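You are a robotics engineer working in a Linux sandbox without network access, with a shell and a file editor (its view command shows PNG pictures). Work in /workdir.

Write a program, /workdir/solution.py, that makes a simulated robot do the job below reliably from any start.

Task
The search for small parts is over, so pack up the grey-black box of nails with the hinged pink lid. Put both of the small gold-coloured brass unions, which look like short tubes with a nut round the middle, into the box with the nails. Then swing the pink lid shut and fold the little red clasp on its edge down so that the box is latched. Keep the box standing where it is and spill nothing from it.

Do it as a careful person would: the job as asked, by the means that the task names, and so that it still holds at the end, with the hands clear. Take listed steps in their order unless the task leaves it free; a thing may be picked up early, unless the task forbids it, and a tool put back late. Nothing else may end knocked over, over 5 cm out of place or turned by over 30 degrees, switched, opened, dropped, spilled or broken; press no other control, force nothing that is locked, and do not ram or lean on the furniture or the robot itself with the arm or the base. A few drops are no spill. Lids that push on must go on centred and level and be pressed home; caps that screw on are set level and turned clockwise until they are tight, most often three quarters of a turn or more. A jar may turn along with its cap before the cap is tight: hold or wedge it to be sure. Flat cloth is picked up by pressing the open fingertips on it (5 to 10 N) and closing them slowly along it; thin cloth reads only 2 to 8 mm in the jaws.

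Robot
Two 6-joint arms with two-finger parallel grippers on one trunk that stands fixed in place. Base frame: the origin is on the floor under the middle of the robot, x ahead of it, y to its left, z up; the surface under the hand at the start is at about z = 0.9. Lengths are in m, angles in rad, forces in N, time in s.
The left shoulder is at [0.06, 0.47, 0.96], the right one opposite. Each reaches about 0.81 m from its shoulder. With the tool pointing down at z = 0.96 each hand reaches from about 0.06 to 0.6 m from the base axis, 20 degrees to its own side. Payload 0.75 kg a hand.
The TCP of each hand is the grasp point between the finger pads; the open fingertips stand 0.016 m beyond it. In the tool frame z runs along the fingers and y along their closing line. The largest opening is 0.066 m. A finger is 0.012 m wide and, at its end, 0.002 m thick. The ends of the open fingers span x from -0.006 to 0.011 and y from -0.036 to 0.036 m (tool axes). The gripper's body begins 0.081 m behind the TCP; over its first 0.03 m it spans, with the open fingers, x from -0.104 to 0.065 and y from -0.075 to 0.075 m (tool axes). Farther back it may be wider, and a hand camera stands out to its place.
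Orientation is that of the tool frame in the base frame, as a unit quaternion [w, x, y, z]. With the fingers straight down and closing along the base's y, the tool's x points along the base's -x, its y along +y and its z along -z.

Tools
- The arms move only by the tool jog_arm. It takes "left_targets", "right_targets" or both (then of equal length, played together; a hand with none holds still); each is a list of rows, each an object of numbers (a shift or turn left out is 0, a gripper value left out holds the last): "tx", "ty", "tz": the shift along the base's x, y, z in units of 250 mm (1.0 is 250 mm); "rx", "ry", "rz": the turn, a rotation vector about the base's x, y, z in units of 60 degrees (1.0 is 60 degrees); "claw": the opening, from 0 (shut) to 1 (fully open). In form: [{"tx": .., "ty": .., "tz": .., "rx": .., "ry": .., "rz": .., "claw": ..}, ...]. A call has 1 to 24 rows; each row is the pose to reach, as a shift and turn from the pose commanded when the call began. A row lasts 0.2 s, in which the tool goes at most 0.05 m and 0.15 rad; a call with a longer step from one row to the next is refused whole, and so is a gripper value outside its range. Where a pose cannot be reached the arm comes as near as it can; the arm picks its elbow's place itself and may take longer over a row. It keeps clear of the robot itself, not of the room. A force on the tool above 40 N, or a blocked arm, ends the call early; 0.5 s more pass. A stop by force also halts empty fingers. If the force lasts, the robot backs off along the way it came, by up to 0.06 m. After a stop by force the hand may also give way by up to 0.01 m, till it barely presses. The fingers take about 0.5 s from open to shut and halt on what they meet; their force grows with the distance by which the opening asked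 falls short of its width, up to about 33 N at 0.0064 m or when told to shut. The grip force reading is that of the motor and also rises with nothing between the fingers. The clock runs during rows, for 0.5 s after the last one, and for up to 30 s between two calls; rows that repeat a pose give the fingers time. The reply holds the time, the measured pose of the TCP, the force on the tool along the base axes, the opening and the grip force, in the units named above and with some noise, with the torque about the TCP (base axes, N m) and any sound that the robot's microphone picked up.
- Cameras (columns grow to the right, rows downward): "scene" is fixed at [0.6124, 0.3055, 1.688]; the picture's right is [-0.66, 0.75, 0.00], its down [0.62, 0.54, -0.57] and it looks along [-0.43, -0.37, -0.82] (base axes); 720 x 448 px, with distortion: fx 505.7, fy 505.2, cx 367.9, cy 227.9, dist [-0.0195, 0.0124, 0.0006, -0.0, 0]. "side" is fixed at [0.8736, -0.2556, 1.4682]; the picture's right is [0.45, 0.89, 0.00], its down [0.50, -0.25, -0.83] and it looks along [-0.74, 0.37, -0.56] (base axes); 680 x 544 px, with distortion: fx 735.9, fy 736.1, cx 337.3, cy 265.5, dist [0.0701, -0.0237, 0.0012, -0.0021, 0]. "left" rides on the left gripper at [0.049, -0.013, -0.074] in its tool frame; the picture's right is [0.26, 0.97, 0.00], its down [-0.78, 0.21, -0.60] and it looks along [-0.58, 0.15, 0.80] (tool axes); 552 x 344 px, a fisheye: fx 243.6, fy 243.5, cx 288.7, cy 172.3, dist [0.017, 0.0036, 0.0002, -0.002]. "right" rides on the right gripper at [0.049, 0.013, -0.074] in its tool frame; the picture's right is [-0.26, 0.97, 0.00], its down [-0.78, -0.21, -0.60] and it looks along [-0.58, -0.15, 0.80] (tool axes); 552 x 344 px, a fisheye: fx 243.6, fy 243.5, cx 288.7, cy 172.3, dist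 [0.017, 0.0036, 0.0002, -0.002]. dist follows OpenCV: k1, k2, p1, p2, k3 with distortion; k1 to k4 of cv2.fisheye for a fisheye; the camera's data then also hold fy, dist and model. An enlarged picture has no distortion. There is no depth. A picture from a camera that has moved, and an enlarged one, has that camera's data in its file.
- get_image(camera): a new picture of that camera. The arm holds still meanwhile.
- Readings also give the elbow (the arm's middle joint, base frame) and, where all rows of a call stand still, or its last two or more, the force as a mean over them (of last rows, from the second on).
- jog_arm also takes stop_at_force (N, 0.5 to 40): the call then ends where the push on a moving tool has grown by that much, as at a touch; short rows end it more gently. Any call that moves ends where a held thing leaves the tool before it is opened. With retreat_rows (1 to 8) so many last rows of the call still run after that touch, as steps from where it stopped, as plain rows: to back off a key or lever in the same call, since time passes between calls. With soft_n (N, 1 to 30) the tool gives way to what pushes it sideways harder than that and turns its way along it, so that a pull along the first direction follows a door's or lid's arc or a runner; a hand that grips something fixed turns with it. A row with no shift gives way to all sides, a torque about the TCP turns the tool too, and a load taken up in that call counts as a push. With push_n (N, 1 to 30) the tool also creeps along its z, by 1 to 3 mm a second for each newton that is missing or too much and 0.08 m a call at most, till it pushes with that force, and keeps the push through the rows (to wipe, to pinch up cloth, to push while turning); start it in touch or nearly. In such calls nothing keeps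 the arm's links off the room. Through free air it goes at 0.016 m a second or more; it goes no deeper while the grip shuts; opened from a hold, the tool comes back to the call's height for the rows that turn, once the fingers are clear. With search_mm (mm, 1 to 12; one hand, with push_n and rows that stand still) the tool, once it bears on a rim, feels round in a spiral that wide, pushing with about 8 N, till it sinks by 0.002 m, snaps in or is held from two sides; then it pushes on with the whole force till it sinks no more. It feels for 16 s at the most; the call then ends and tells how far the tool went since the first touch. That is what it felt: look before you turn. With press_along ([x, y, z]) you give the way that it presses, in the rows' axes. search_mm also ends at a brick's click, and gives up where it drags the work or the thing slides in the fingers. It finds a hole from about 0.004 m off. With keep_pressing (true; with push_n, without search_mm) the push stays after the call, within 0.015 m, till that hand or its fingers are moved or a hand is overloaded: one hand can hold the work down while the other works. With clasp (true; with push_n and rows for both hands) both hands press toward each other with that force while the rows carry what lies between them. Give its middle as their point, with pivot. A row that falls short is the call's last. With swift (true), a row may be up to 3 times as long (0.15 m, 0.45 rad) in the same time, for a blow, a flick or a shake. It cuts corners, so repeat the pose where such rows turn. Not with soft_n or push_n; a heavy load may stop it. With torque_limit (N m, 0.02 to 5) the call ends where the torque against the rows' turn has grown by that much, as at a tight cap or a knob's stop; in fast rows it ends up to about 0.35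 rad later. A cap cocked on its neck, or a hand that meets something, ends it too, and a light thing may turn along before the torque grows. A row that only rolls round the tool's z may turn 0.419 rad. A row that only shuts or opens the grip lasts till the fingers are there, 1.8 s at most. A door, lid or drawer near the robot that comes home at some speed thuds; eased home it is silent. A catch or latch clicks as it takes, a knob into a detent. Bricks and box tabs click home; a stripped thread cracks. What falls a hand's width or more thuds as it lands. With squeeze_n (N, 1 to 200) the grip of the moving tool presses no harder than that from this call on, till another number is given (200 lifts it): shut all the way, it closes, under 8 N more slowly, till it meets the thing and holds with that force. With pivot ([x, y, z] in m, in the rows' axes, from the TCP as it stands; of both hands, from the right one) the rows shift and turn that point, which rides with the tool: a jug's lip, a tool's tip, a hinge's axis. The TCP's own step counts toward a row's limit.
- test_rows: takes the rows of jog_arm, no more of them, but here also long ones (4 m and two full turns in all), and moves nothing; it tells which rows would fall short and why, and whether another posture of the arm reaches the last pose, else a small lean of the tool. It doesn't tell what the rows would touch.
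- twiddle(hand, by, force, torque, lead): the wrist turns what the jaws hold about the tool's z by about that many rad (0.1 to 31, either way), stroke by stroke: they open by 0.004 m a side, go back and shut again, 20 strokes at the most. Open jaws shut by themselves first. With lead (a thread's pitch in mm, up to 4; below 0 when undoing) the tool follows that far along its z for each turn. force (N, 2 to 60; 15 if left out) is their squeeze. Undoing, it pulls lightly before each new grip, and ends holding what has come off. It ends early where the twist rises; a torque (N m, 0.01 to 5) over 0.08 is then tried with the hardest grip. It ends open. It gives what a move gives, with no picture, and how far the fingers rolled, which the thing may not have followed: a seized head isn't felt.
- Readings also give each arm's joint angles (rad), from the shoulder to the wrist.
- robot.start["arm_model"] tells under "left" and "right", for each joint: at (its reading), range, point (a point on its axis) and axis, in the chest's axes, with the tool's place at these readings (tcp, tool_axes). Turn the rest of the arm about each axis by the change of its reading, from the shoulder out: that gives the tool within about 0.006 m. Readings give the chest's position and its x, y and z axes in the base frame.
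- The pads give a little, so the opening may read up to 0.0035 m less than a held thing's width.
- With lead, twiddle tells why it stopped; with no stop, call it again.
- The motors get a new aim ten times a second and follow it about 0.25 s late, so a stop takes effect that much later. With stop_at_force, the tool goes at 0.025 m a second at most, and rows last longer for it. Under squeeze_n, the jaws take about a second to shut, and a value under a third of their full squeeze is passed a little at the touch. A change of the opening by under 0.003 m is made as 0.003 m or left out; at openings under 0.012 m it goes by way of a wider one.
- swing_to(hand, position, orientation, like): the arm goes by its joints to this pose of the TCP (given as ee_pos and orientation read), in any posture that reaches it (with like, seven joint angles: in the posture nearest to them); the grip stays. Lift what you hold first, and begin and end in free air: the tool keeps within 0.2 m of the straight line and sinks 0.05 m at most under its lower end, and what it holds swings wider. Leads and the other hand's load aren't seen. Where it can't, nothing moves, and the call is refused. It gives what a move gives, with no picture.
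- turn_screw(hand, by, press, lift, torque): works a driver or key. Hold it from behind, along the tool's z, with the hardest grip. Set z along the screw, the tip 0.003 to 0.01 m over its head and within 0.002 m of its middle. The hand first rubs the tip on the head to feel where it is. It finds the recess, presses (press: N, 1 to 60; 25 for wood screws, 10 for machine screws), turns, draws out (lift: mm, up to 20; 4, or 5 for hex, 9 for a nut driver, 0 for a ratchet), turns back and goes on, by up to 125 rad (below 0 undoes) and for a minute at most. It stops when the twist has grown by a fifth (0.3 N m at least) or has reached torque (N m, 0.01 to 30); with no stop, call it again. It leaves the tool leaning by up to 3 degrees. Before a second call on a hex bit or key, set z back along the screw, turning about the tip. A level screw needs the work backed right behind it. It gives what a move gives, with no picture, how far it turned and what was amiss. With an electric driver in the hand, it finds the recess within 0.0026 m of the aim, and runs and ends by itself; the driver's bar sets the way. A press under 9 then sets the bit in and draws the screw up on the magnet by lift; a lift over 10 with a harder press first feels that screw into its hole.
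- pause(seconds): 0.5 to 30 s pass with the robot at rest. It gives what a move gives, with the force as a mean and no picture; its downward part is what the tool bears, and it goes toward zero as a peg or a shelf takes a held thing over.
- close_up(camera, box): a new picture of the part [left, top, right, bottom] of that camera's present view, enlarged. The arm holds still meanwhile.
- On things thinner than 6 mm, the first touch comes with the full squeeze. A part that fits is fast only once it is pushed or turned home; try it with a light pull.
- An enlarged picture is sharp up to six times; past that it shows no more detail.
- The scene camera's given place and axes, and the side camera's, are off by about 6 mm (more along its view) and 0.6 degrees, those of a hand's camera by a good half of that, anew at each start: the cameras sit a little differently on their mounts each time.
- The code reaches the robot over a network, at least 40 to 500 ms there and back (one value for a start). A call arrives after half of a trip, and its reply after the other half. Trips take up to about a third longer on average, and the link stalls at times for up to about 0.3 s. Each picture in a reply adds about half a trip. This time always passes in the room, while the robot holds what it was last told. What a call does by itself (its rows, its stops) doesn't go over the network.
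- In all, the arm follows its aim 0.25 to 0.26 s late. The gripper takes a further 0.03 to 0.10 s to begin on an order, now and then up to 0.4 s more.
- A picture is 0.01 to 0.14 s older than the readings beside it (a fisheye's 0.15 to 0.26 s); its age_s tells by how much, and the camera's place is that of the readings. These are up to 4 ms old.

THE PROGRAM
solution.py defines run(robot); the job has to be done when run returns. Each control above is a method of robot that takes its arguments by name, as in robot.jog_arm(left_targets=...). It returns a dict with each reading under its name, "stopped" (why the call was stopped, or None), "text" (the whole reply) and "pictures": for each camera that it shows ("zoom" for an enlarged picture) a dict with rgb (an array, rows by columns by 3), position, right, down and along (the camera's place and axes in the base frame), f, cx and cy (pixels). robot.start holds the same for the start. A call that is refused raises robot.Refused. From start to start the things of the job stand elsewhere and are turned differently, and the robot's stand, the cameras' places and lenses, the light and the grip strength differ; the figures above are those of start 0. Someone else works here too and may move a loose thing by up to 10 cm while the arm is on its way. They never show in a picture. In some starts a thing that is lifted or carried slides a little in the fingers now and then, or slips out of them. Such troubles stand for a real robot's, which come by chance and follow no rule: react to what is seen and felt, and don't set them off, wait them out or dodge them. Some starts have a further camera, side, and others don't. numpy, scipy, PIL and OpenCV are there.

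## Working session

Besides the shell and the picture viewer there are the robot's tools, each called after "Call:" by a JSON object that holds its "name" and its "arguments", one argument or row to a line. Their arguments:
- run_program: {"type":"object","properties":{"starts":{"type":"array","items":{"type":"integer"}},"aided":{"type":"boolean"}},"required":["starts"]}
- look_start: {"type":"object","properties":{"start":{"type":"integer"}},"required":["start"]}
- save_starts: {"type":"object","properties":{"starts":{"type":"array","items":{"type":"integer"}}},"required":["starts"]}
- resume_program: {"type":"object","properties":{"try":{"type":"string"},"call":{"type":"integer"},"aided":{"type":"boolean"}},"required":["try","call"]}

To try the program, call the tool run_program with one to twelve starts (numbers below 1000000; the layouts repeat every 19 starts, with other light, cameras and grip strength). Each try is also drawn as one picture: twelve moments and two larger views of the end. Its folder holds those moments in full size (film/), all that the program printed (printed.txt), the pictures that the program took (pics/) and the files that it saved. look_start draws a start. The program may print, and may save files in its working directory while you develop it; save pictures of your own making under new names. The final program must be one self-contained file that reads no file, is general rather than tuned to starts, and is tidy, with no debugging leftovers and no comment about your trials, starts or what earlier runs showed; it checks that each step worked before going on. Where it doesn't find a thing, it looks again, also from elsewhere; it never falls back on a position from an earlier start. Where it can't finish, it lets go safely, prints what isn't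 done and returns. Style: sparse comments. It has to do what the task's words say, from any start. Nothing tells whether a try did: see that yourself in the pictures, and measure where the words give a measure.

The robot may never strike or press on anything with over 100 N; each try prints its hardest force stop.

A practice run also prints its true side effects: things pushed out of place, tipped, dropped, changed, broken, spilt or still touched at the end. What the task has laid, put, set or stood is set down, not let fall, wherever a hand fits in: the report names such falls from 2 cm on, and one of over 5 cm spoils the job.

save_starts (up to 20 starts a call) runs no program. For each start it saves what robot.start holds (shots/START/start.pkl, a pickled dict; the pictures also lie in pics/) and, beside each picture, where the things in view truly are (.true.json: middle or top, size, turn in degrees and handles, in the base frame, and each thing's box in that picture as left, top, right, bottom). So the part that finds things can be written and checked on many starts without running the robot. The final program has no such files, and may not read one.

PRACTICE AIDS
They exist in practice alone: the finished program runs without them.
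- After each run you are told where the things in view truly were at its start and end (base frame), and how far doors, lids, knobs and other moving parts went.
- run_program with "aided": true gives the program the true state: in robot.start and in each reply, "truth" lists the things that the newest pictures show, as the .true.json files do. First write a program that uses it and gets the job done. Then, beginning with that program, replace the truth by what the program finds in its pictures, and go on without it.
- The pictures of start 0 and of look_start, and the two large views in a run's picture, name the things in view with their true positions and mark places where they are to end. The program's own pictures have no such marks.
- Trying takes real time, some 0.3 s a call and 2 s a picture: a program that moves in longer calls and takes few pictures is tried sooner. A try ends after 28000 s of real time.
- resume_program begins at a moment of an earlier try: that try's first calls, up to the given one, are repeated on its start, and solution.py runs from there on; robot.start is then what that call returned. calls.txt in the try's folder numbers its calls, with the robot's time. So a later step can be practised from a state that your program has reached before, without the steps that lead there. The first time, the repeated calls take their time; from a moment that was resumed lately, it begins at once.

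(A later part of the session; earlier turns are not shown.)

```bash
cd /workdir; ls; ls src dev | head -100; wc -l src/*.py; cat mk.sh
```

```text
dev
mk.sh
mont.py
pics
runs
shots
solution.py
src
src_bak1
src_bak2
src_bak3
src_bak4
src_bak5
start0
summ.py
v
dev:
MODE
STATE
avg.pkl
base.py
clasp.py
clasp2.py
dbg.py
det.py
dump.py
dump2.py
e1.py
e2.py
e3.py
e4.py
e5.py
e6.py
e7.py
e8.py
err.pkl
evcast.py
evspots.py
fits.pkl
gmap.py
heap.pkl
heap.py
held.py
held2.py
held3.py
heldA.pkl
heldB.pkl
ins.pkl
ins.py
ins2.py
ins3.py
insA.pkl
insB.pkl
insC.pkl
insD.pkl
mask.py
mkset.py
mkspots.py
n1.py
nails.py
nails2.py
o_A.py
o_C.py
o_carry.py
o_rel.py
o_watch.py
o_watch2.py
ov.py
par.pkl
pin.py
plancarry.py
plandrop.py
prof.py
replay.py
roll.py
set.pkl
show.py
slide.py
sol_056.py
spA.pkl
spB.pkl
st.sh
t1.py
t10.py
t11.py
t12.py
t13.py
t14.py
t15.py
t2.py
t3.py
t4.py
t5.py
t6.py
t7.py
t8.py
t9.py
tmpcore.py
top.py
tr.py
u1.py
u2.py
u3.py
u4.py
u5.py
u6.py
u7.py
u7.sh
u8.py
vis.py
why.py
why2.py
wrap.py
x_fast.py
x_map.py
x_st.py
  435 src/a_core.py
  271 src/b_arm.py
  519 src/c_job.py
 1225 total
#!/bin/bash
cd /workdir; (cat src/a_core.py src/b_arm.py src/c_job.py; echo "VERBOSE=${1:-0}"; cat dev/dbg.py $2 dev/wrap.py) > solution.py; python3 -c "import ast;ast.parse(open('solution.py').read())"
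```

```bash
cd /workdir; cat src/a_core.py
```

```text
"""Packs the two brass unions into the nail box, shuts its lid and latches the clasp."""
import itertools
from collections import namedtuple

import cv2
import numpy as np
from scipy.ndimage import map_coordinates
from scipy.spatial import cKDTree
from scipy.spatial.transform import Rotation

X, Y, UP = np.eye(3)
BENCH = 0.9
ROOM_GREY = np.array([90, 95, 100])

# Box frame: origin on the bench under the middle of the box, x toward the hinge.
BODY = np.array([0.0446, 0.1025, 0.034])
HINGE = np.array([0.046, 0.0, 0.035])
CLASP = np.array([-0.0445, 0.0, 0.044])
LID_TOP, LID_OPEN = 0.048, np.radians(166)
UNION_LENGTH, UNION_WIDTH = 0.024, 0.013
CARRY_HEIGHT, RELEASE_HEIGHT = 0.054, 0.0125  # of a held union's middle, and of its underside
# Places for the unions, where the nails lie lowest: x, y and how easily the nails there are upset.
PLACES = [(-0.026, -0.07, 0), (-0.026, -0.037, 0), (-0.026, 0.03, 8), (-0.026, 0.07, 10)]

# Hand poses are those of the point between the fingertips, TIP in the tool frame.
TIP = np.array([0.004, 0.0, 0.016])
MAX_OPENING, FULL_SQUEEZE = 0.066, 200
CREEP = 0.003  # step per row while touching the box; a jolt would shake its contents about
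FRICTION_LAG = np.array([0.0025, 0.0185, 0.006, 0.003, 0.0035, 0.002])

Spot = namedtuple("Spot", "middle axis doubt")
Fit = namedtuple("Fit", "score good visible shift spread")


class Trouble(Exception):
    pass


def unit(v):
    v = np.asarray(v, float)
    return v / np.linalg.norm(v, axis=-1, keepdims=True)


def angles(first, last, step):
    return np.radians(range(first, last + 1, step))


def rot(v):
    return cv2.Rodrigues(np.asarray(v, float))[0]


def rotvec(R):
    return Rotation.from_matrix(R).as_rotvec()


def frame(z, y):
    z = unit(z)
    y = unit(y - z * np.dot(y, z))
    return np.column_stack([np.cross(y, z), y, z])


def between(a, b, step, turn=0.1):
    """Poses from a (left out) to b."""
    shift, spin = b[0] - a[0], rotvec(b[1] @ a[1].T)
    n = int(max(np.linalg.norm(shift) / step, np.linalg.norm(spin) / turn)) + 1
    return [(a[0] + shift * i / n, rot(spin * i / n) @ a[1]) for i in range(1, n + 1)]


# ---------------------------------------------------------------- shapes

def rounded(half_x, half_y, radius, z, shift=0.0):
    angle = (np.arange(4)[:, None] + np.linspace(0, 1, 6)) * np.pi / 2
    x = np.array([[1], [-1], [-1], [1]]) * (half_x - radius) + radius * np.cos(angle)
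    y = np.array([[1], [1], [-1], [-1]]) * (half_y - radius) + radius * np.sin(angle)
    return np.column_stack([x.ravel() + shift, y.ravel(), np.full(x.size, z)])


def swung(points, angle):
    return (points - HINGE) @ rot(Y * angle).T + HINGE


def outline(points, eye):
    """Samples of a convex body's silhouette, with their tangents and outward directions."""
    middle = points.mean(0)
    local = (points - eye) @ frame(middle - eye, unit([0.1, 1, 0.2]))
    hull = points[cv2.convexHull((1000 * local[:, :2] / local[:, 2:]).astype(np.float32), returnPoints=False).ravel()]
    sides = np.roll(hull, -1, 0) - hull
    ends = np.r_[0, np.cumsum(np.linalg.norm(sides, axis=1))]
    along = np.arange(0.002, ends[-1], 0.004)
    k = np.searchsorted(ends, along) - 1
    samples = hull[k] + unit(sides[k]) * (along - ends[k])[:, None]
    return np.stack([samples, unit(sides[k]), unit(samples - middle)])


def box_edges(eye, lid_angle):
    lid = np.vstack([rounded(0.044, 0.103, 0.0123, 0.0368, 0.0012), rounded(0.044, 0.103, 0.0123, 0.0468, 0.0012),
                     rounded(0.0428, 0.1018, 0.0111, 0.048, 0.0012)])
    lid = outline(swung(lid, lid_angle), eye)
    if lid_angle == 0:
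        return lid
    rim = outline(rounded(BODY[0], BODY[1], 0.0125, BODY[2]), eye)
    return np.concatenate([lid[:, lid[0, :, 0] > HINGE[0] + 0.01], rim[:, rim[0, :, 0] < HINGE[0] - 0.01]], 1)


def finger_edges(opening):
    """The edges of both fingertips as the hand camera sees them, measured from TIP."""
    back, across = np.linspace(0.002, 0.03, 14), np.linspace(0.0015, 0.0085, 6)
    lines = [([0.0049, 0.0016, 0], [0.204, 0.425, -1], [1, 1, 0.6], back),
             ([-0.0051, 0, 0], [-0.357, 0.099, -1], [-1, -1, 0], back),
             ([-0.0051, 0, 0], X, [0, -1, 1], across)]
    rows = [(start + Y * opening / 2 + t * np.array(way), unit(way), unit(out))
            for start, way, out, steps in lines for t in steps]
    one = np.array(rows).transpose(1, 0, 2)
    return np.concatenate([one, one * [1, -1, 1]], 1)


def finger_points(opening, grow=0.0):
    """Points on the outside of each finger, measured from TIP."""
    back = np.array([0, 0.004, 0.009, 0.015, 0.022, 0.03, 0.04, 0.05, 0.062, 0.074])
    knots = [0, 0.035, 0.05, 0.074]
    low = np.interp(back, knots, [-0.005, -0.018, -0.024, -0.028]) - grow
    high = np.interp(back, knots, [0.005, 0.012, 0.022, 0.032]) + grow
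    outer = np.interp(back, knots, [0.0016, 0.017, 0.022, 0.023]) + grow
    one = np.vstack([np.column_stack([x, opening / 2 + y, grow - back])
                     for x in (low, high) for y in (0 * back - grow, outer)])
    return one, one * [1, -1, 1]


def palm_points():
    """Points on the outside of the gripper's body and its camera, measured from TIP."""
    body = (-0.108, 0.03), (-0.07, 0.03), (-0.03, 0.04), (-0.024, 0.075), (0.028, 0.075), (0.035, 0.04)
    camera = (0.045, -0.08), (0.066, -0.092), (0.06, -0.115)
    return np.array([[x, side * y, z] for side in (1, -1) for z in (-0.092, -0.127) for x, y in body]
                    + [[x, side * 0.025, z] for side in (1, 0, -1) for x, z in camera])


def union_points(spot):
    around = 0.005 * np.vstack([np.eye(3), -np.eye(3)])
    return np.vstack([spot.middle + along * spot.axis + around for along in (-0.008, 0.008)])


def gap_to(points, low, high):
    outside = np.maximum(low - points, points - high)
    return (np.linalg.norm(np.maximum(outside, 0), axis=1) + np.minimum(outside.max(1), 0)).min()


def gap_to_lid(points, lid_angle):
    shut = swung(points, -lid_angle)
    return min(gap_to(shut, [-0.044, -0.103, 0.036], [0.046, 0.103, 0.048]),
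               gap_to(shut, [-0.067, -0.013, 0.03], [-0.044, 0.013, 0.046]))


def gap_to_box(points, lid_angle):
    return min(gap_to(points, BODY * [-1, -1, 0], BODY), gap_to_lid(points, lid_angle))


def gap_to_walls(points, lid_angle):
    quarter = np.column_stack([np.abs(points[:, :2]), points[:, 2]])
    return min(gap_to(quarter, [BODY[0] - 0.004, 0, 0], BODY), gap_to(quarter, [0, BODY[1] - 0.005, 0], BODY),
               gap_to_lid(points, lid_angle))


# ---------------------------------------------------------------- seeing

def white_balance(picture):
    """Gains that take out a camera's colour cast and exposure, from a picture of much of the room."""
    rgb = picture["rgb"].reshape(-1, 3).astype(float)
    tones = rgb[(rgb.min(1) > 25) & (rgb.max(1) < 235)]
    return np.float32(ROOM_GREY / np.median(tones / tones[:, 1:2], 0) / np.median(tones[:, 1]))


class View:
    def __init__(self, picture, gains=1):
        self.rgb = picture["rgb"].astype(np.float32)
        self.balanced = np.where(self.rgb > 250, 255, np.minimum(self.rgb * gains, 255))
        self.p = np.array(picture["position"], float)
        axes = np.column_stack([picture["right"], picture["down"], picture["along"]])
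        self.R = Rotation.from_matrix(axes).as_matrix()
        self.f = np.array([picture["f"], picture.get("fy", picture["f"])], float)
        self.c = np.array([picture["cx"], picture["cy"]], float)
        self.fisheye = picture.get("model") == "fisheye"
        self.dist = np.array(picture.get("dist", np.zeros(5)), float)
        rows, columns = np.indices(self.rgb.shape[:2])
        black_rim = (np.hypot(columns - self.c[0], rows - self.c[1]) > self.f[0]) & (self.rgb.max(2) < 6)
        self.hidden = cv2.dilate((black_rim & self.fisheye).astype(np.uint8), np.ones((11, 11), np.uint8))

    def pixels(self, local):
        x, y, z = np.moveaxis(local, -1, 0)
        d = self.dist
        if self.fisheye:
            r = np.hypot(x, y) + 1e-12
            t = np.arctan2(r, z)
            k = t * np.polyval([d[3], d[2], d[1], d[0], 1], t * t) / r
            return np.stack([x * k, y * k], -1) * self.f + self.c
        x, y = x / np.maximum(z, 1e-3), y / np.maximum(z, 1e-3)
        r2 = np.minimum(x * x + y * y, 1.5)
        k = np.polyval([d[4], d[1], d[0], 1], r2)
        return np.stack([x * k + 2 * d[2] * x * y + d[3] * (r2 + 2 * x * x),
                         y * k + 2 * d[3] * x * y + d[2] * (r2 + 2 * y * y)], -1) * self.f + self.c

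    def project(self, points):
        return self.pixels((points - self.p) @ self.R)

    def rays(self, uv):
        K = np.array([[self.f[0], 0, self.c[0]], [0, self.f[1], self.c[1]], [0, 0, 1]])
        undo = cv2.fisheye.undistortPoints if self.fisheye else cv2.undistortPoints
        xy = undo(np.array(uv, float).reshape(-1, 1, 2), K, self.dist).reshape(-1, 2)
        return unit(np.column_stack([xy, np.ones(len(xy))])) @ self.R.T

    def colours(self, blur):
        return np.moveaxis(cv2.GaussianBlur(self.balanced, (0, 0), blur), -1, 0)

    def pink(self):
        r, g, b = self.colours(1)
        return (r > 150) & ((r - g > 0.07 * r) | (r > 245)) & (r - g < 0.5 * r) & (np.abs(g - b) < 0.12 * r)

    def gold(self):
        r, g, b = self.colours(0.7)
        warm = (r + g) / 2
        return ((warm - b > 0.26 * warm + 6) & (g > 0.65 * r) & (g < 1.1 * r)).astype(np.uint8)

    def share(self, mask, points):
        """The part of these points, among those in sight, that falls on the mask."""
        uv = self.project(points)
        in_sight = sample(self.hidden, uv, 0, 1) == 0
        return sample(mask.astype(np.uint8), uv, 0)[in_sight].sum() / (in_sight.sum() + 3)

    def bright_red(self):
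        return (3 * self.rgb[..., 0] - self.rgb[..., 1] - self.rgb[..., 2]) / 8

    def dark(self):
        return -self.rgb.mean(2) / 2.5


def sample(image, uv, order=1, outside=0.0):
    return map_coordinates(image, [uv[..., 1], uv[..., 0]], order=order, cval=outside)


class EdgeFit:
    """Finds the camera's pose from a model's edges, as a shift and turn from a guess."""

    def __init__(self, view, image, edges, p, R, spread):
        self.view, self.edges, self.p, self.R, self.prior = view, edges, p, R, np.linalg.inv(spread)
        self.image = cv2.GaussianBlur(image, (0, 0), 0.7)

    def pixels(self, points, d):
        return self.view.pixels((points - self.p - d[:3]) @ (rot(d[3:]) @ self.R))

    def lines(self, d):
        points, along, out = self.edges(self.p + d[:3])
        uv = self.pixels(points, d)
        tangent = unit(self.pixels(points + 1e-4 * along, d) - uv)
        normal = tangent[:, ::-1] * [1, -1]
        normal *= np.sign(np.sum((self.pixels(points + 1e-4 * out, d) - uv) * normal, 1))[:, None]
        return points, uv, tangent, normal

    def misses(self, points, uv, normal, d):
        """How far each edge lies from uv, in pixels, and how that changes with the pose."""
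        miss = [np.sum((self.pixels(points, d + e) - uv) * normal, 1) for e in 1e-5 * np.eye(7, 6, -1)]
        return miss[0], (np.array(miss[1:]) - miss[0]).T / 1e-5

    def guesses(self):
        """Random search from coarse to fine, for poses that put the edges on steps in the picture."""
        points, uv, _, normal = (a[::2] for a in self.lines(np.zeros(6)))
        J = self.misses(points, uv, normal, np.zeros(6))[1]
        rng, seeds = np.random.default_rng(0), np.zeros((1, 6))
        for blur, stride, keep in ((5, np.inf, 64), (4, 4, 40), (3, 4, 24), (2.5, 2.5, 12), (2, 2, 8), (1.5, 1, 5)):
            root = np.linalg.cholesky(np.linalg.inv(J.T @ J / len(J) / stride ** 2 + self.prior))
            d = seeds[:, None] + np.linspace(0, 2, 4000 // len(seeds))[:, None] ** 0.4 * (
                rng.standard_normal((len(seeds), 4000 // len(seeds), 6)) @ root.T)
            flat = d.reshape(-1, 6)
            turns = Rotation.from_rotvec(flat[:, 3:]).as_matrix() @ self.R
            uv = self.view.pixels((points - self.p - flat[:, None, :3]) @ turns)
            slopes = np.gradient(blur * cv2.GaussianBlur(self.image, (0, 0), blur))
            gy, gx = (sample(g * (self.view.hidden == 0), uv, 0) for g in slopes)
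            score = np.clip(-gx * normal[:, 0] - gy * normal[:, 1], -2, 8).sum(1) - np.sum(flat @ self.prior * flat, 1)
            if len(seeds) > 1:
                winners = score.reshape(d.shape[:2]).argmax(1) + np.arange(len(seeds)) * d.shape[1]
                flat, score = flat[winners], score[winners]
            seeds = flat[np.argsort(-score)[:keep]]
        return seeds

    def measure(self, d, reach):
        points, uv, tangent, normal = self.lines(d)
        steps = np.arange(-reach - 1, reach + 1.1, 0.5)
        across = uv[:, None] + steps[:, None] * normal[:, None]
        profile = sum(sample(self.image, across + k * tangent[:, None]) for k in (-1.5, 0, 1.5)) / 3
        hidden = sample(self.view.hidden, across, 0, 1) > 0
        drop = -np.gradient(profile, 0.5, axis=1) * ~hidden
        k = 1 + np.argmax((drop * np.exp(-0.5 * (steps / (reach + 1)) ** 2))[:, 1:-1], 1)
        a, b, c = (drop[np.arange(len(k)), k + i] for i in (-1, 0, 1))
        offset = steps[k] + 0.5 * np.clip(0.5 * (a - c) / np.minimum(a - 2 * b + c, -1e-6), -1, 1)
        visible = ~hidden[:, len(steps) // 2]
        ok = visible & (b > 1)
        return points[ok], (uv + offset[:, None] * normal)[ok], normal[ok], b[ok], visible.sum()

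    def refine(self, d):
        for reach in (7, 5, 3, 3, 2, 2):
            points, uv, normal, strength, visible = self.measure(d, reach)
            noise = np.hypot(0.5, 0.0004 * self.view.f[0] / np.linalg.norm(points - self.p, axis=1))
            scale = np.maximum(noise, reach / 3)
            for _ in range(3):
                miss, J = self.misses(points, uv, normal, d)
                weight = 0.25 / (1 + (miss / scale) ** 2) ** 2 / scale ** 2
                H = J.T @ (J * weight[:, None]) + self.prior
                d = d - np.linalg.solve(H, J.T @ (weight * miss) + self.prior @ d)
        miss = np.abs(miss) / (1.6 * noise)
        score = np.sum(np.minimum(strength, 8) / (1 + miss ** 4)) - 2 * d @ self.prior @ d
        return Fit(score, np.sum(miss < 1), visible, d, np.linalg.inv(H))

    def best(self):
        return max((self.refine(d) for d in self.guesses()), key=lambda fit: fit.score)


class Belief:
    """Kalman filter over each arm's joint offsets and camera mount, and the pose of the box."""

    ARM = [0.015, 0.025, 0.03, 0.035, 0.045, 0.045] + [0.004] * 3 + [0.007] * 3

    def __init__(self):
        self.x = np.r_[np.zeros(26), BENCH, 0.0]
        self.P = np.diag(np.square(self.ARM * 2 + [0, 0, 0.004, 0]))

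    def box(self, x=None):
        x = self.x if x is None else x
        return x[24:27], rot(UP * x[27])

    def to_base(self, points):
        p, R = self.box()
        return p + np.asarray(points, float) @ R.T

    def to_box(self, points):
        p, R = self.box()
        return (points - p) @ R

    def loosen(self, where, by):
        self.P[where, where] += np.square(by)

    def box_may_have_moved(self, by):
        self.loosen([24, 25, 27], [by, by, 6 * by])

    def put_box(self, x, y, yaw):
        self.x[[24, 25, 27]] = x, y, yaw
        self.box_may_have_moved(0.01)

    def doubt_arm(self, first):
        self.loosen(first + np.arange(6), 0.5 * np.array(self.ARM[:6]))

    def slopes(self, function):
        here = function(self.x)
        return np.array([(function(self.x + e) - here) / 1e-5 for e in 1e-5 * np.eye(len(self.x))]).T

    def learn(self, miss, noise):
        """Takes in that the number miss(x) is zero, within this noise."""
        a = self.slopes(miss)
        gain = self.P @ a / (a @ self.P @ a + noise ** 2)
        self.x, self.P = self.x - gain * miss(self.x), self.P - np.outer(gain, a @ self.P)

    def fit(self, view, image, edges, camera, slack, least, share=0.78):
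        """Fits the edges from camera(x), the camera's pose in their frame, and learns from a good fit."""
        p, R = camera(self.x)

        def shift(x):
            p2, R2 = camera(x)
            return np.r_[p2 - p, rotvec(R2 @ R.T)]

        A = self.slopes(shift)
        known = A @ self.P @ A.T
        spread = known + np.diag(np.square(np.repeat(slack, 3)))
        _, good, visible, d, after = EdgeFit(view, image, edges, p, R, spread).best()
        if good < max(least, share * visible) or d @ np.linalg.solve(spread, d) > 40:
            return False
        wanted = known @ np.linalg.solve(spread, d)
        for _ in range(2):
            self.x = self.x + self.P @ A.T @ np.linalg.solve(known, wanted - shift(self.x))
        gain = self.P @ A.T @ np.linalg.inv(spread)
        self.P = self.P - gain @ (spread - after) @ gain.T
        return True


def locate_box(views, bench, lid_angle):
    """Rough x, y and yaw of the box, from the pink of its lid and the rust of its nails."""
    cell, half = 0.004, 42
    grid = np.stack(np.meshgrid(np.arange(0, 0.85, cell), np.arange(-0.7, 0.7, cell), indexing="ij"), -1)
    pink, rust = np.zeros((2,) + grid.shape[:2], np.float32)
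    for view in views:
        (r, g, b), is_pink = view.colours(1), view.pink()
        is_rust = (r > b + 2) & (r > g) & (r > 70) & ~is_pink
        for layer, mask, z in ((pink, is_pink, 0.045), (rust, is_rust, 0.018)):
            uv = view.project(np.dstack([grid, np.full(grid.shape[:2], bench + z)]))
            layer += sample(mask.astype(np.float32), uv)
    patch = np.stack(np.mgrid[-half:half + 1, -half:half + 1], -1) * cell
    lid_x = swung(UP * 0.042, lid_angle)[0]
    best = (0, None)
    for yaw in angles(-180, 177, 3):
        u, v = np.moveaxis(patch @ rot(UP * yaw)[:2, :2], -1, 0)
        off_lid = np.maximum(np.abs(u - lid_x) - 0.044, np.abs(v) - 0.103)
        lid, body = off_lid < 0, (np.abs(u) < 0.04) & (np.abs(v) < 0.1)
        shape = lid - 0.5 * (~lid & (off_lid < 0.02))
        score = (cv2.matchTemplate(np.minimum(pink, 1.2), shape.astype(np.float32), cv2.TM_CCORR) / lid.sum()
                 + 0.2 * cv2.matchTemplate(np.minimum(rust, 1), body.astype(np.float32), cv2.TM_CCORR) / body.sum())
        i, j = np.unravel_index(score.argmax(), score.shape)
        if score[i, j] > max(best[0], 0.4):
            best = (score[i, j], (*grid[i + half, j + half], yaw))
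    return best[1]


def gold_spots(view, height):
    """Union-sized patches of brass, taken to lie at this height."""
    (r, g, b), gold = view.colours(0.7), view.gold()
    glare = (np.minimum(r, g) > np.maximum(170, b + 8)) & (cv2.dilate(gold, np.ones((11, 11), np.uint8)) > 0)
    joined = cv2.morphologyEx(gold | glare, cv2.MORPH_CLOSE, np.ones((5, 5), np.uint8))
    count, labels, stats, centres = cv2.connectedComponentsWithStats(joined)
    spots = []
    for k in range(1, count):
        ray = view.rays(centres[k])[0]
        if ray[2] > -0.35 or stats[k, 4] < 10:
            continue
        depth = (height - view.p[2]) / ray[2]
        area = stats[k, 4] * (depth / view.f[0]) ** 2
        if not 6e-5 < area < 5.5e-4:
            continue
        patch = labels == k
        richness = np.percentile(1 - 2 * b[patch] / (r + g + 1)[patch], 88)
        rays = view.rays(np.argwhere(patch)[:, ::-1])
        flat = rays * (depth / (rays @ ray))[:, None] - ray * depth
        _, sizes, axes = np.linalg.svd(flat - flat.mean(0), full_matrices=False)
        length, width = sizes[:2] * np.sqrt(12 / len(flat))
        if richness > 0.4 and 0.01 < length < 0.034 and 0.005 < width < 0.02:
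            size = 2 * int(0.012 * view.f[0] / depth) + 3
            around = (cv2.dilate(patch.astype(np.uint8), np.ones((size, size), np.uint8)) > 0) & ~patch
            doubt = 10 * max(0, 0.55 - richness) + 3 * np.mean(g[around] > 130) + abs(np.log(area / 2.5e-4))
            spots.append(Spot(view.p + ray * depth, unit(np.cross(np.cross(ray, axes[0]), UP)), doubt))
    return spots
```

```bash
cd /workdir; cat src/b_arm.py
```

```text
# ---------------------------------------------------------------- moving

class Arm:
    """One arm's kinematics and readings, and the pose that it was last told."""

    def __init__(self, start, side, belief):
        self.side, self.belief = side, belief
        self.first = 0 if side == "left" else 12
        model = start["arm_model"][side]
        chest, origin = np.array(start["chest axes"], float).T, np.array(start["chest position"], float)
        self.joints = [i for i, axis in enumerate(model["axis"]) if np.linalg.norm(axis) > 0.5]
        self.zero, self.limits, points, axes = (
            np.array(model[key], float)[self.joints] for key in ("at", "range", "point", "axis"))
        self.points, self.axes = points @ chest.T + origin, unit(axes @ chest.T)
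        self.tool = Rotation.from_matrix(chest @ np.array(model["tool_axes"], float).T).as_matrix()
        self.tip = chest @ model["tcp"] + origin + self.tool @ TIP
        self.base, self.shoulder = self.points[0], self.points[1]
        self.read(start)
        self.aim, self.told, self.claw = self.q, self.chain(self.q)[:2], 1.0
        self.lens = View(start["pictures"][side])
        self.lens.hidden[:15] = 1
        self.mount = (self.lens.p - self.told[0]) @ self.told[1], self.told[1].T @ self.lens.R
        self.hide_fingers(self.lens, MAX_OPENING, 0.004)

    def read(self, reply):
        self.q = np.array(reply[self.side + "_joint angles"], float)[self.joints]
        self.opening = reply[self.side + "_grip_width"]
        self.force = np.array(reply[self.side + "_force"], float)

    def chain(self, q):
        R, t, points, axes = np.eye(3), np.zeros(3), [], []
        for point, axis, angle in zip(self.points, self.axes, q - self.zero):
            points.append(R @ point + t)
            axes.append(R @ axis)
            R = R @ rot(axis * angle)
            t = points[-1] - R @ point
        return R @ self.tip + t, R @ self.tool, np.array(points), np.array(axes)

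    def pose(self, q=None, x=None):
        x = self.belief.x if x is None else x
        return self.chain((self.q if q is None else q) + x[self.first:self.first + 6])[:2]

    def camera_on_hand(self, x):
        error = x[self.first + 6:self.first + 12]
        return self.mount[0] + error[:3], rot(error[3:]) @ self.mount[1]

    def camera(self, x):
        (p, R), (cp, cR) = self.pose(x=x), self.camera_on_hand(x)
        return p + R @ cp, R @ cR

    def hide_fingers(self, view, opening, margin):
        view.p, view.R = self.camera_on_hand(self.belief.x)
        for points in finger_points(opening, margin):
            uv = view.project(points)
            below = uv * [1, 0] + [0, len(view.hidden)]
            cv2.fillConvexPoly(view.hidden, cv2.convexHull(np.vstack([uv, below]).astype(np.int32)), 1)

    def unseen(self, points, p, R):
        """The part of these points that the camera would miss from this pose of the open hand."""
        return sample(self.lens.hidden, self.lens.project((points - p) @ R), 0, 1).mean()

    def solve(self, p, R, q=None):
        """Joint readings that put the fingertips at this pose, or None if that is out of easy reach."""
        offsets, fresh = self.belief.x[self.first:self.first + 6], q is None
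        if fresh:
            q = self.zero.copy()
            old, new = self.points[4] - self.base, p - 0.216 * R[:, 2] - self.base
            q[0] += np.arctan2(np.cross(old, new)[2], old[:2] @ new[:2]) * self.axes[0, 2]
            q[1:] = 0.1, 1.3, 0, 1.4, 0
            _, R0, _, axes = self.chain(q)
            q[5] = np.arctan2(np.cross(R0[:, 0], R[:, 0]) @ axes[5], R0[:, 0] @ R[:, 0])
        q = q + offsets
        for _ in range(25):
            p0, R0, points, axes = self.chain(q)
            miss = np.r_[p - p0, cv2.Rodrigues(R @ R0.T)[0].ravel()]
            if np.abs(miss).max() < 1e-4:
                q = q - offsets
                if fresh:
                    q[5] = (q[5] + np.pi) % (2 * np.pi) - np.pi
                inside = np.all((q > self.limits[:, 0] + 0.07) & (q < self.limits[:, 1] - 0.07))
                return q if inside and q[2] > 0.4 and q[4] > 0.2 else None
            J = np.vstack([np.cross(axes, p0 - points).T, axes.T])
            step = J.T @ np.linalg.solve(J @ J.T + 1e-5 * np.eye(6), miss)
            q = q + step * min(1, 0.5 / np.abs(step).max())
        return None

    def strain(self, poses):
        """How awkward the worst of these poses is; infinite if the arm cannot pass through them."""
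        q, worst = None, 0.0
        for p, R in poses:
            q = self.solve(p, R, q)
            if q is None or q[2] < 0.7 or q[4] < 0.3 or abs(q[5]) > 2.85:
                return np.inf
            worst = max(worst, 4 * max(0, 1.05 - q[2]) + 2 * max(0, 0.6 - q[4]) + 0.1 * abs(q[5]))
        return worst

    def path(self, poses, step, turn=0.1):
        """Joint readings along straight lines through these poses."""
        path, last = [self.q], self.pose()
        for pose in poses:
            for p, R in between(last, pose, step, turn):
                q = self.solve(p, R, path[-1])
                if q is not None:
                    path.append(q)
            last = pose
        if np.linalg.norm(self.pose(path[-1])[0] - last[0]) > 0.002:
            raise Trouble(f"the {self.side} arm cannot reach a pose that it needs")
        return path[1:] or path

    def raised(self, q, height):
        """Joint readings that lift the hand from q to this height by the shoulder alone, which is always in reach."""
        path = [q]
        while self.pose(path[-1])[0][2] < height and len(path) < 20:
            path.append(path[-1] - [0, 0.03, 0, 0, 0, 0])
        return path[1:] or path

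    def aims(self, path):
        """Leads each joint by the lag that its friction causes."""
        aims, last, way = [], self.q, np.zeros(6)
        for q in path:
            moves = np.abs(q - last) > 0.002
            way, last = np.where(moves, np.sign(q - last), way), np.where(moves, q, last)
            aims.append(q + way * FRICTION_LAG)
        return aims

    def assume(self, aim):
        self.aim, self.told = aim, self.chain(aim)[:2]

    def row(self, pose, claw):
        shift = (pose[0] - pose[1] @ TIP - self.told[0] + self.told[1] @ TIP) / 0.25
        spin = rotvec(pose[1] @ self.told[1].T) / (np.pi / 3)
        return dict(zip(("tx", "ty", "tz", "rx", "ry", "rz", "claw"), map(float, (*shift, *spin, claw))))


class Body:
    """The robot: its calls, its pictures and the belief that they build up."""

    def __init__(self, robot):
        self.robot, self.belief = robot, Belief()
        self.arms = [Arm(robot.start, side, self.belief) for side in ("left", "right")]
        self.gains = {name: white_balance(picture) for name, picture in robot.start["pictures"].items()}
        self.fixed = [name for name in ("scene", "side") if name in robot.start["pictures"]]
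        self.lid_angle, self.lid_touched, self.heard = LID_OPEN, False, ""

    @property
    def bench(self):
        return self.belief.x[26]

    def take(self, reply):
        for arm in self.arms:
            arm.read(reply)
        self.heard += "".join(line for line in reply["text"].split("\n") if line.startswith("heard"))
        return reply

    def drive(self, aims, openings=None, **options):
        """Plays lists of joint aims, one list an arm. Returns False if the robot stopped early."""
        poses = {arm: [arm.told] + [arm.chain(q)[:2] for q in qs] for arm, qs in aims.items()}
        rows = []
        for i in range(max(map(len, aims.values()))):
            parts = {arm: between(ps[min(i, len(ps) - 1)], ps[min(i + 1, len(ps) - 1)], 0.042, 0.13)
                     for arm, ps in poses.items()}
            claw = {arm: openings[i] / MAX_OPENING if openings else arm.claw for arm in aims}
            for k in range(max(map(len, parts.values()))):
                rows.append({arm: (ps[min(k, len(ps) - 1)], claw[arm]) for arm, ps in parts.items()})
        rows.append(rows[-1])
        for i in range(0, len(rows), 22):
            part = rows[i:i + 22]
            reply = self.take(self.robot.jog_arm(
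                **{arm.side + "_targets": [arm.row(*row[arm]) for row in part] for arm in aims}, **options))
            for arm in aims:
                arm.aim, (arm.told, arm.claw) = aims[arm][-1], part[-1][arm]
                if reply["stopped"]:
                    arm.assume(arm.q)
            if reply["stopped"]:
                return False
        return True

    def follow(self, paths, free=True, **options):
        aims = {arm: arm.aims(path) for arm, path in paths.items()}
        if not self.drive(aims, **options):
            return False
        if free:
            for arm, path in paths.items():
                arm.assume(arm.aim + 0.8 * (arm.q - path[-1]))
        return True

    def move(self, arm, poses, step=0.015, tolerance=None, **options):
        if not self.follow({arm: arm.path(poses, step)}, **options):
            return False
        for _ in range(4 if tolerance else 0):
            if np.linalg.norm(arm.pose()[0] - poses[-1][0]) < tolerance:
                break
            if not self.follow({arm: arm.path(poses[-1:], 0.005)}, **options):
                return False
        return True

    def overhead(self, arm, p, R):
        """A path that keeps well over everything on the bench, and ends at or over this pose."""
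        level, goal = self.bench + 0.1, arm.solve(p, R)
        if goal is None:
            raise Trouble(f"the {arm.side} arm cannot reach a pose that it needs")
        path = arm.raised(arm.q, level)
        q0, q1 = path[-1], arm.raised(goal, level)[-1]
        p0, above = arm.pose(q0)[0], arm.pose(q1)[0]
        n = int(max(np.linalg.norm(above - p0) / 0.025, np.abs(q1 - q0).max() / 0.1)) + 1
        for s in np.arange(1, n + 1) / n:
            q = q0 + s * (q1 - q0)
            straight = arm.solve(p0 + s * (above - p0), arm.pose(q)[1], q)
            path.append(q if straight is None else straight)
        return path

    def travel(self, arm, p, R, opening=None, tolerance=0.004):
        path = self.overhead(arm, p, R)
        if opening is not None:
            arm.claw = opening / MAX_OPENING
        if not (self.follow({arm: path}) and self.move(arm, [(p, R)], tolerance=tolerance)):
            raise Trouble(f"the {arm.side} arm was stopped on its way")

    def grip(self, arm, opening, squeeze=FULL_SQUEEZE):
        arm.claw = min(1.0, opening / MAX_OPENING)
        rows = [arm.row(arm.told, arm.claw)] * 3
        self.take(self.robot.jog_arm(**{arm.side + "_targets": rows}, squeeze_n=squeeze))

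    def ease(self, arm, aim):
        n = int(np.linalg.norm(arm.chain(aim)[0] - arm.told[0]) / CREEP) + 1
        return self.drive({arm: list(np.linspace(arm.aim, aim, n + 1)[1:])})

    def press(self, arm, depth):
        """Lowers the aim of a hand that already bears on something."""
        p, R = arm.pose(arm.aim)
        aim = arm.solve(p - depth * UP, R, arm.aim)
        return aim is None or self.ease(arm, aim)

    def park(self, *arms):
        paths = {}
        for arm in arms:
            p = np.array([arm.base[0] + 0.22, 0.85 * arm.base[1], self.bench + 0.2])
            if np.linalg.norm(arm.pose()[0] - p) > 0.04:
                paths[arm] = self.overhead(arm, p, frame(-UP, Y))
        if paths and not self.follow(paths):
            raise Trouble("an arm was stopped on its way back")

    def picture(self, name):
        return View(self.robot.get_image(camera=name)["pictures"][name], self.gains[name])

    def look(self, arm, least=30, share=0.78):
        """A hand camera's picture, which also refines the belief; tells whether the box was found in it."""
        view, belief = self.picture(arm.side), self.belief
        if arm.opening > MAX_OPENING - 0.002:
            edges = finger_edges(arm.opening)
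            belief.fit(view, view.dark(), lambda eye: edges, arm.camera_on_hand, (0.0005, 0.001), 35)
        arm.hide_fingers(view, arm.opening, 0.002)
        view.p, view.R = arm.camera(belief.x)
        top = np.array(list(itertools.product(np.linspace(-0.03, 0.03, 7), np.linspace(-0.08, 0.08, 17), [LID_TOP])))
        if self.lid_touched:
            light = view.colours(2)[0] > 160
            match, angle = max((view.share(light, belief.to_base(swung(top, a))), a) for a in (0, LID_OPEN))
            if match > 0.6:
                self.lid_angle = angle

        def camera(x):
            (p, R), (box_p, box_R) = arm.camera(x), belief.box(x)
            return (p - box_p) @ box_R, box_R.T @ R

        belief.loosen(np.arange(6) + arm.first, 0.0007)
        found = belief.fit(view, view.bright_red(), lambda eye: box_edges(eye, self.lid_angle),
                           camera, (0.0006, 0.002), least, share)
        view.p, view.R = arm.camera(belief.x)
        return view, found
```

```bash
cd /workdir; sed -n 1,270p src/c_job.py
```

```text
# ---------------------------------------------------------------- the job

def cheapest(options, extra_cost):
    """The option with the lowest total, from (cost, option) pairs; extra_cost is slow and never negative."""
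    best, lowest = None, np.inf
    for cost, option in sorted(options, key=lambda pair: pair[0]):
        if cost >= lowest:
            break
        cost += extra_cost(option)
        if cost < lowest:
            best, lowest = option, cost
    return best, lowest


def leaning(arm, p, yaw, tilt):
    """A hand that points down, tilted away from its shoulder; at yaw 0 its camera faces the shoulder."""
    sideways = unit(np.cross(UP, p - arm.base))
    return rot(-sideways * tilt) @ frame(-UP, rot(UP * yaw) @ sideways)


def tip_height(R, opening):
    """How high the point between the fingertips is when their lowest corner touches down."""
    return 0.005 * abs(R[2, 0]) + opening / 2 * abs(R[2, 1])


class Job(Body):
    def __init__(self, robot):
        super().__init__(robot)
        self.inside, self.laid = [], []
        self.taken_from = self.load = None

    def crowding(self, poses, opening, load=(), gap=gap_to_box):
        """Cost of the hand's nearness to the bench and the box; infinite if it would touch."""
        worst, parts = 0.0, (np.vstack([*finger_points(opening), *load]), palm_points())
        for p, R in poses:
            fingers, palm = (self.belief.to_box(p + points @ R.T) for points in parts)
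            room = min(gap(fingers, self.lid_angle), gap_to_box(palm, self.lid_angle) - 0.006, palm[:, 2].min() - 0.018)
            if room < 0.003:
                return np.inf
            worst = max(worst, np.interp(room, [0.003, 0.005, 0.014], [2.3, 0.9, 0]))
        return worst

    def nearest_arm(self, p):
        return min(self.arms, key=lambda arm: np.linalg.norm(arm.shoulder - p))

    def other(self, arm):
        return self.arms[arm is self.arms[0]]

    def in_box(self, p, margin=0.0):
        return np.all(np.abs(self.belief.to_box(p)[:2]) < BODY[:2] - margin)

    # Finding things

    def viewpoint(self, arm, targets, distance, closing=None, wanted=None):
        """A pose that points the hand at one of the targets, with the wanted points in sight."""
        options = []
        for target, yaw, tilt in itertools.product(targets, angles(-135, 135, 15), angles(0, 50, 5)):
            R = leaning(arm, target, yaw, tilt)
            off = 0.1 * abs(yaw) if closing is None else 2 * (1 - R[:, 1] @ closing)
            options.append((tilt + off, (target - distance * R[:, 2], R)))

        def extra_cost(pose):
            cost = arm.strain([pose])
            if cost < np.inf:
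                cost += self.crowding([pose], MAX_OPENING) + (0 if wanted is None else 6 * arm.unseen(wanted, *pose))
            return cost

        return cheapest(options, extra_cost)[0]

    def find_box(self, views=()):
        views = list(views) + [self.picture(name) for name in self.fixed]
        for angle in (self.lid_angle, LID_OPEN):
            found = locate_box(views, self.bench, angle)
            if found is not None:
                x, y, yaw = found
                if angle == 0 and np.cos(yaw - self.belief.x[27]) < 0:
                    yaw += np.pi
                self.belief.put_box(x, y, yaw)
                return True
        return False

    def study_box(self, arm, distance=0.14, closing=Y):
        """Looks at the box from above, and searches for it anew if it is not where it was."""
        self.park(self.other(arm))
        belief = self.belief
        for attempt in range(5):
            wanted = box_edges(0.3 * UP, self.lid_angle)[0]
            if self.lid_angle == 0:
                wanted = np.vstack([wanted] + [CLASP + [-0.02, 0, -0.015]] * 40)
            targets = belief.to_base([[x, y, 0.03] for x in (-0.03, -0.01, 0.01) for y in (-0.015, 0.015)])
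            pose = self.viewpoint(arm, targets, distance + 0.015 * attempt,
                                  belief.box()[1] @ closing, belief.to_base(wanted))
            if pose is not None:
                self.travel(arm, *pose, None if self.holds(arm) else MAX_OPENING, tolerance=None)
                view, found = self.look(arm, 80)
                if found:
                    return view
            if attempt % 2:
                self.park(arm)
                self.find_box()
                belief.doubt_arm(arm.first)
            else:
                belief.box_may_have_moved(0.008)
        raise Trouble(f"the {arm.side} hand's camera cannot make out the box")

    def survey(self):
        """Finds the box, and calibrates both arms on it."""
        self.park(*self.arms)
        found = self.find_box([View(self.robot.start["pictures"][name], self.gains[name]) for name in self.fixed])
        for arm in self.arms:
            pose = not found and self.viewpoint(arm, [np.array([0.4, 0.3 * arm.base[1], self.bench])], 0.22, Y)
            if pose:
                self.travel(arm, *pose, MAX_OPENING, tolerance=None)
                view = self.picture(arm.side)
                self.park(arm)
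                found = self.find_box([view])
        if not found:
            raise Trouble("the box was not found")
        for arm in self.arms:
            self.study_box(arm, 0.19)
            self.study_box(arm, 0.13, np.sign(arm.base[1]) * X)

    def count_inside(self, arm):
        """Finds the unions in the box as dense patches of brass on a millimetre grid over the nails."""
        view, self.inside = self.study_box(arm), []
        points = self.belief.to_base(np.mgrid[-42:43, -100:101, 18:19].reshape(3, -1).T / 1000)
        points = points[sample(view.gold(), view.project(points), 0) > 0]
        while len(points):
            patch = max(cKDTree(points).query_ball_point(points, 0.01), key=len)
            if len(patch) < 60:
                break
            self.inside.append(points[patch].mean(0))
            points = points[np.linalg.norm(points - self.inside[-1], axis=1) > 0.014]

    def loose_spots(self, view, doubt):
        spots = [s for s in gold_spots(view, self.bench + 0.006) if s.doubt < doubt and not self.in_box(s.middle)]
        return [s for s in spots if np.linalg.norm(s.middle - self.belief.box()[0]) < 0.5]

    def leads(self):
        """Places where a union may lie: first by the fixed cameras, then by a sweep with the hands."""
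        self.park(*self.arms)
        spots = [s for name in self.fixed for s in self.loose_spots(self.picture(name), 3)]
        yield from sorted(spots, key=lambda s: s.doubt + 3 * np.linalg.norm(s.middle - self.belief.box()[0]))
        for y, x in itertools.product((0.17, -0.17, 0, 0.33, -0.33), (-0.05, 0.11)):
            target = self.belief.box()[0] + [x, y, 0]
            arm = self.nearest_arm(target)
            pose = self.viewpoint(arm, [target], 0.2, Y)
            if pose is not None:
                self.park(self.other(arm))
                self.travel(arm, *pose, MAX_OPENING, tolerance=None)
                yield from self.loose_spots(self.look(arm)[0], 2)

    def spot_near(self, arm, p, within):
        spots = [s for s in self.loose_spots(self.look(arm)[0], 2.5) if np.linalg.norm(s.middle - p) < within]
        return min(spots, key=lambda s: np.linalg.norm(s.middle - p) + 0.01 * s.doubt, default=None)

    def find_union(self):
        tried = []
        for lead in self.leads():
            arm = self.nearest_arm(lead.middle)
            pose = self.viewpoint(arm, [lead.middle], 0.11)
            if pose is None or any(np.linalg.norm(lead.middle - p) < 0.015 for p in tried):
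                continue
            tried.append(lead.middle)
            self.park(self.other(arm))
            self.travel(arm, *pose, MAX_OPENING, tolerance=None)
            spot = self.spot_near(arm, lead.middle, 0.14)
            if spot is not None and spot.doubt < 1.5:
                return spot
        return None

    # The unions

    def grasp_poses(self, spot, R):
        z = R[:, 2]
        p = spot.middle + 0.0045 * z / -z[2]
        p[2] = self.bench + tip_height(R, 0.024)
        return (p + z * (self.bench + CARRY_HEIGHT - spot.middle[2]) / z[2], R), (p, R)

    def plan_grasp(self, spot, current=None):
        options = []
        for arm, quarter, skew, tilt, lean, spare in itertools.product(
                self.arms, range(4), (0, 0.2, -0.2), angles(-45, 20, 5), (0, 0.12, -0.12), (0.022, 0.012)):
            R = frame(-UP, rot(UP * (quarter * np.pi / 2 + skew)) @ spot.axis) @ rot(Y * tilt) @ rot(X * lean)
            lengthwise = quarter % 2 == 0
            cost = tilt ** 2 + 0.7 * lengthwise + 1.5 * abs(skew) + 4 * abs(lean) + 60 * (0.022 - spare)
            if current is not None:
                cost += 0.5 * np.linalg.norm(R - current.pose()[1]) if arm is current else 1.5
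            if np.linalg.norm(spot.middle - 0.216 * R[:, 2] - arm.shoulder) < 0.575:
                options.append((cost, (arm, R, spare + (UNION_LENGTH if lengthwise else UNION_WIDTH))))

        def extra_cost(option):
            arm, R, opening = option
            hover, low = self.grasp_poses(spot, R)
            cost = self.crowding([hover] + between(hover, low, 0.02), opening)
            return cost + arm.strain([hover, low]) if cost < np.inf else cost

        return cheapest(options, extra_cost)[0]

    def pick(self, spot):
        """Returns the arm that holds the union, or None."""
        arm = None
        for _ in range(4):
            plan = self.plan_grasp(spot, arm)
            if plan is None:
                raise Trouble("a union lies where no hand can take it")
            arm, R, opening = plan
            self.park(self.other(arm))
            hover = self.grasp_poses(spot, R)[0]
            self.travel(arm, *hover, opening)
            before, spot = spot, self.spot_near(arm, spot.middle, 0.14)
            if spot is None:
                return None
            if np.linalg.norm(spot.middle - before.middle) < 0.008 and abs(spot.axis @ before.axis) > 0.97:
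                break
        else:
            return None
        hover, low = self.taken_from = self.grasp_poses(spot, R)
        self.load = (union_points(spot) - low[0]) @ R
        near = (low[0] + 0.36 * (hover[0] - low[0]), R)
        if self.move(arm, [hover, near], 0.01, 0.002) and self.touch_down(arm, low):
            self.grip(arm, 0)
            if self.holds(arm):
                height = tip_height(R, arm.opening)
                self.belief.learn(lambda x: arm.pose(x=x)[0][2] - height - x[26], 0.0012)
                if self.move(arm, [hover], 0.008, 0.004) and self.holds(arm):
                    return arm
        self.let_go(arm, opening)
        self.belief.doubt_arm(arm.first)
        self.count_inside(arm)
        return None

    def touch_down(self, arm, pose):
        """Sets the fingertips lightly on the bench. False if they meet something well above it."""
        going = self.move(arm, [pose], 0.004, free=False)
        for _ in range(4):
            if not going or arm.force[2] > 9.5:
                break
            going = self.press(arm, 0.003)
        return going and arm.pose()[0][2] - pose[0][2] < 0.008

    def holds(self, arm):
        return arm.claw == 0 and 0.004 < arm.opening < UNION_LENGTH + 0.005

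    def let_go(self, arm, opening):
        self.grip(arm, opening)
        p, R = arm.pose()
        rise, way = self.bench + CARRY_HEIGHT + 0.004 - p[2], UP if self.in_box(p) else -R[:, 2]
        if rise > 0:
            self.move(arm, [(p + way * rise / way[2], R)], 0.01)

    def plan_carry(self, arm, p, R):
        """A low way from here to this pose in the box that passes beside the lid, and its cost."""
        start, middle = arm.pose(), self.load.mean(0)
        x, y, _ = self.belief.to_box(start[0])
        beside = np.sign(y) * (BODY[1] + 0.045)
        routes = ((0, []), (0.1, [[0, beside, CARRY_HEIGHT]]),
                  (0.2, [[x, beside, CARRY_HEIGHT], [0, beside, CARRY_HEIGHT]]), (5, [[x, y, 0.095], [0, 0, 0.095]]))

        def way(vias):
            points = self.belief.to_base(vias + [[*self.belief.to_box(p + R @ middle)[:2], CARRY_HEIGHT]])
            spin = rotvec(R @ start[1].T) / len(points)
            turns = [rot(spin * (i + 1)) @ start[1] for i in range(len(points))]
            return [(point - turn @ middle, turn) for point, turn in zip(points, turns)] + [(p, R)]

        def crowding_inside(poses):
            return self.crowding(poses, arm.opening + 0.008, self.load, gap_to_walls)

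        def extra_cost(way):
```

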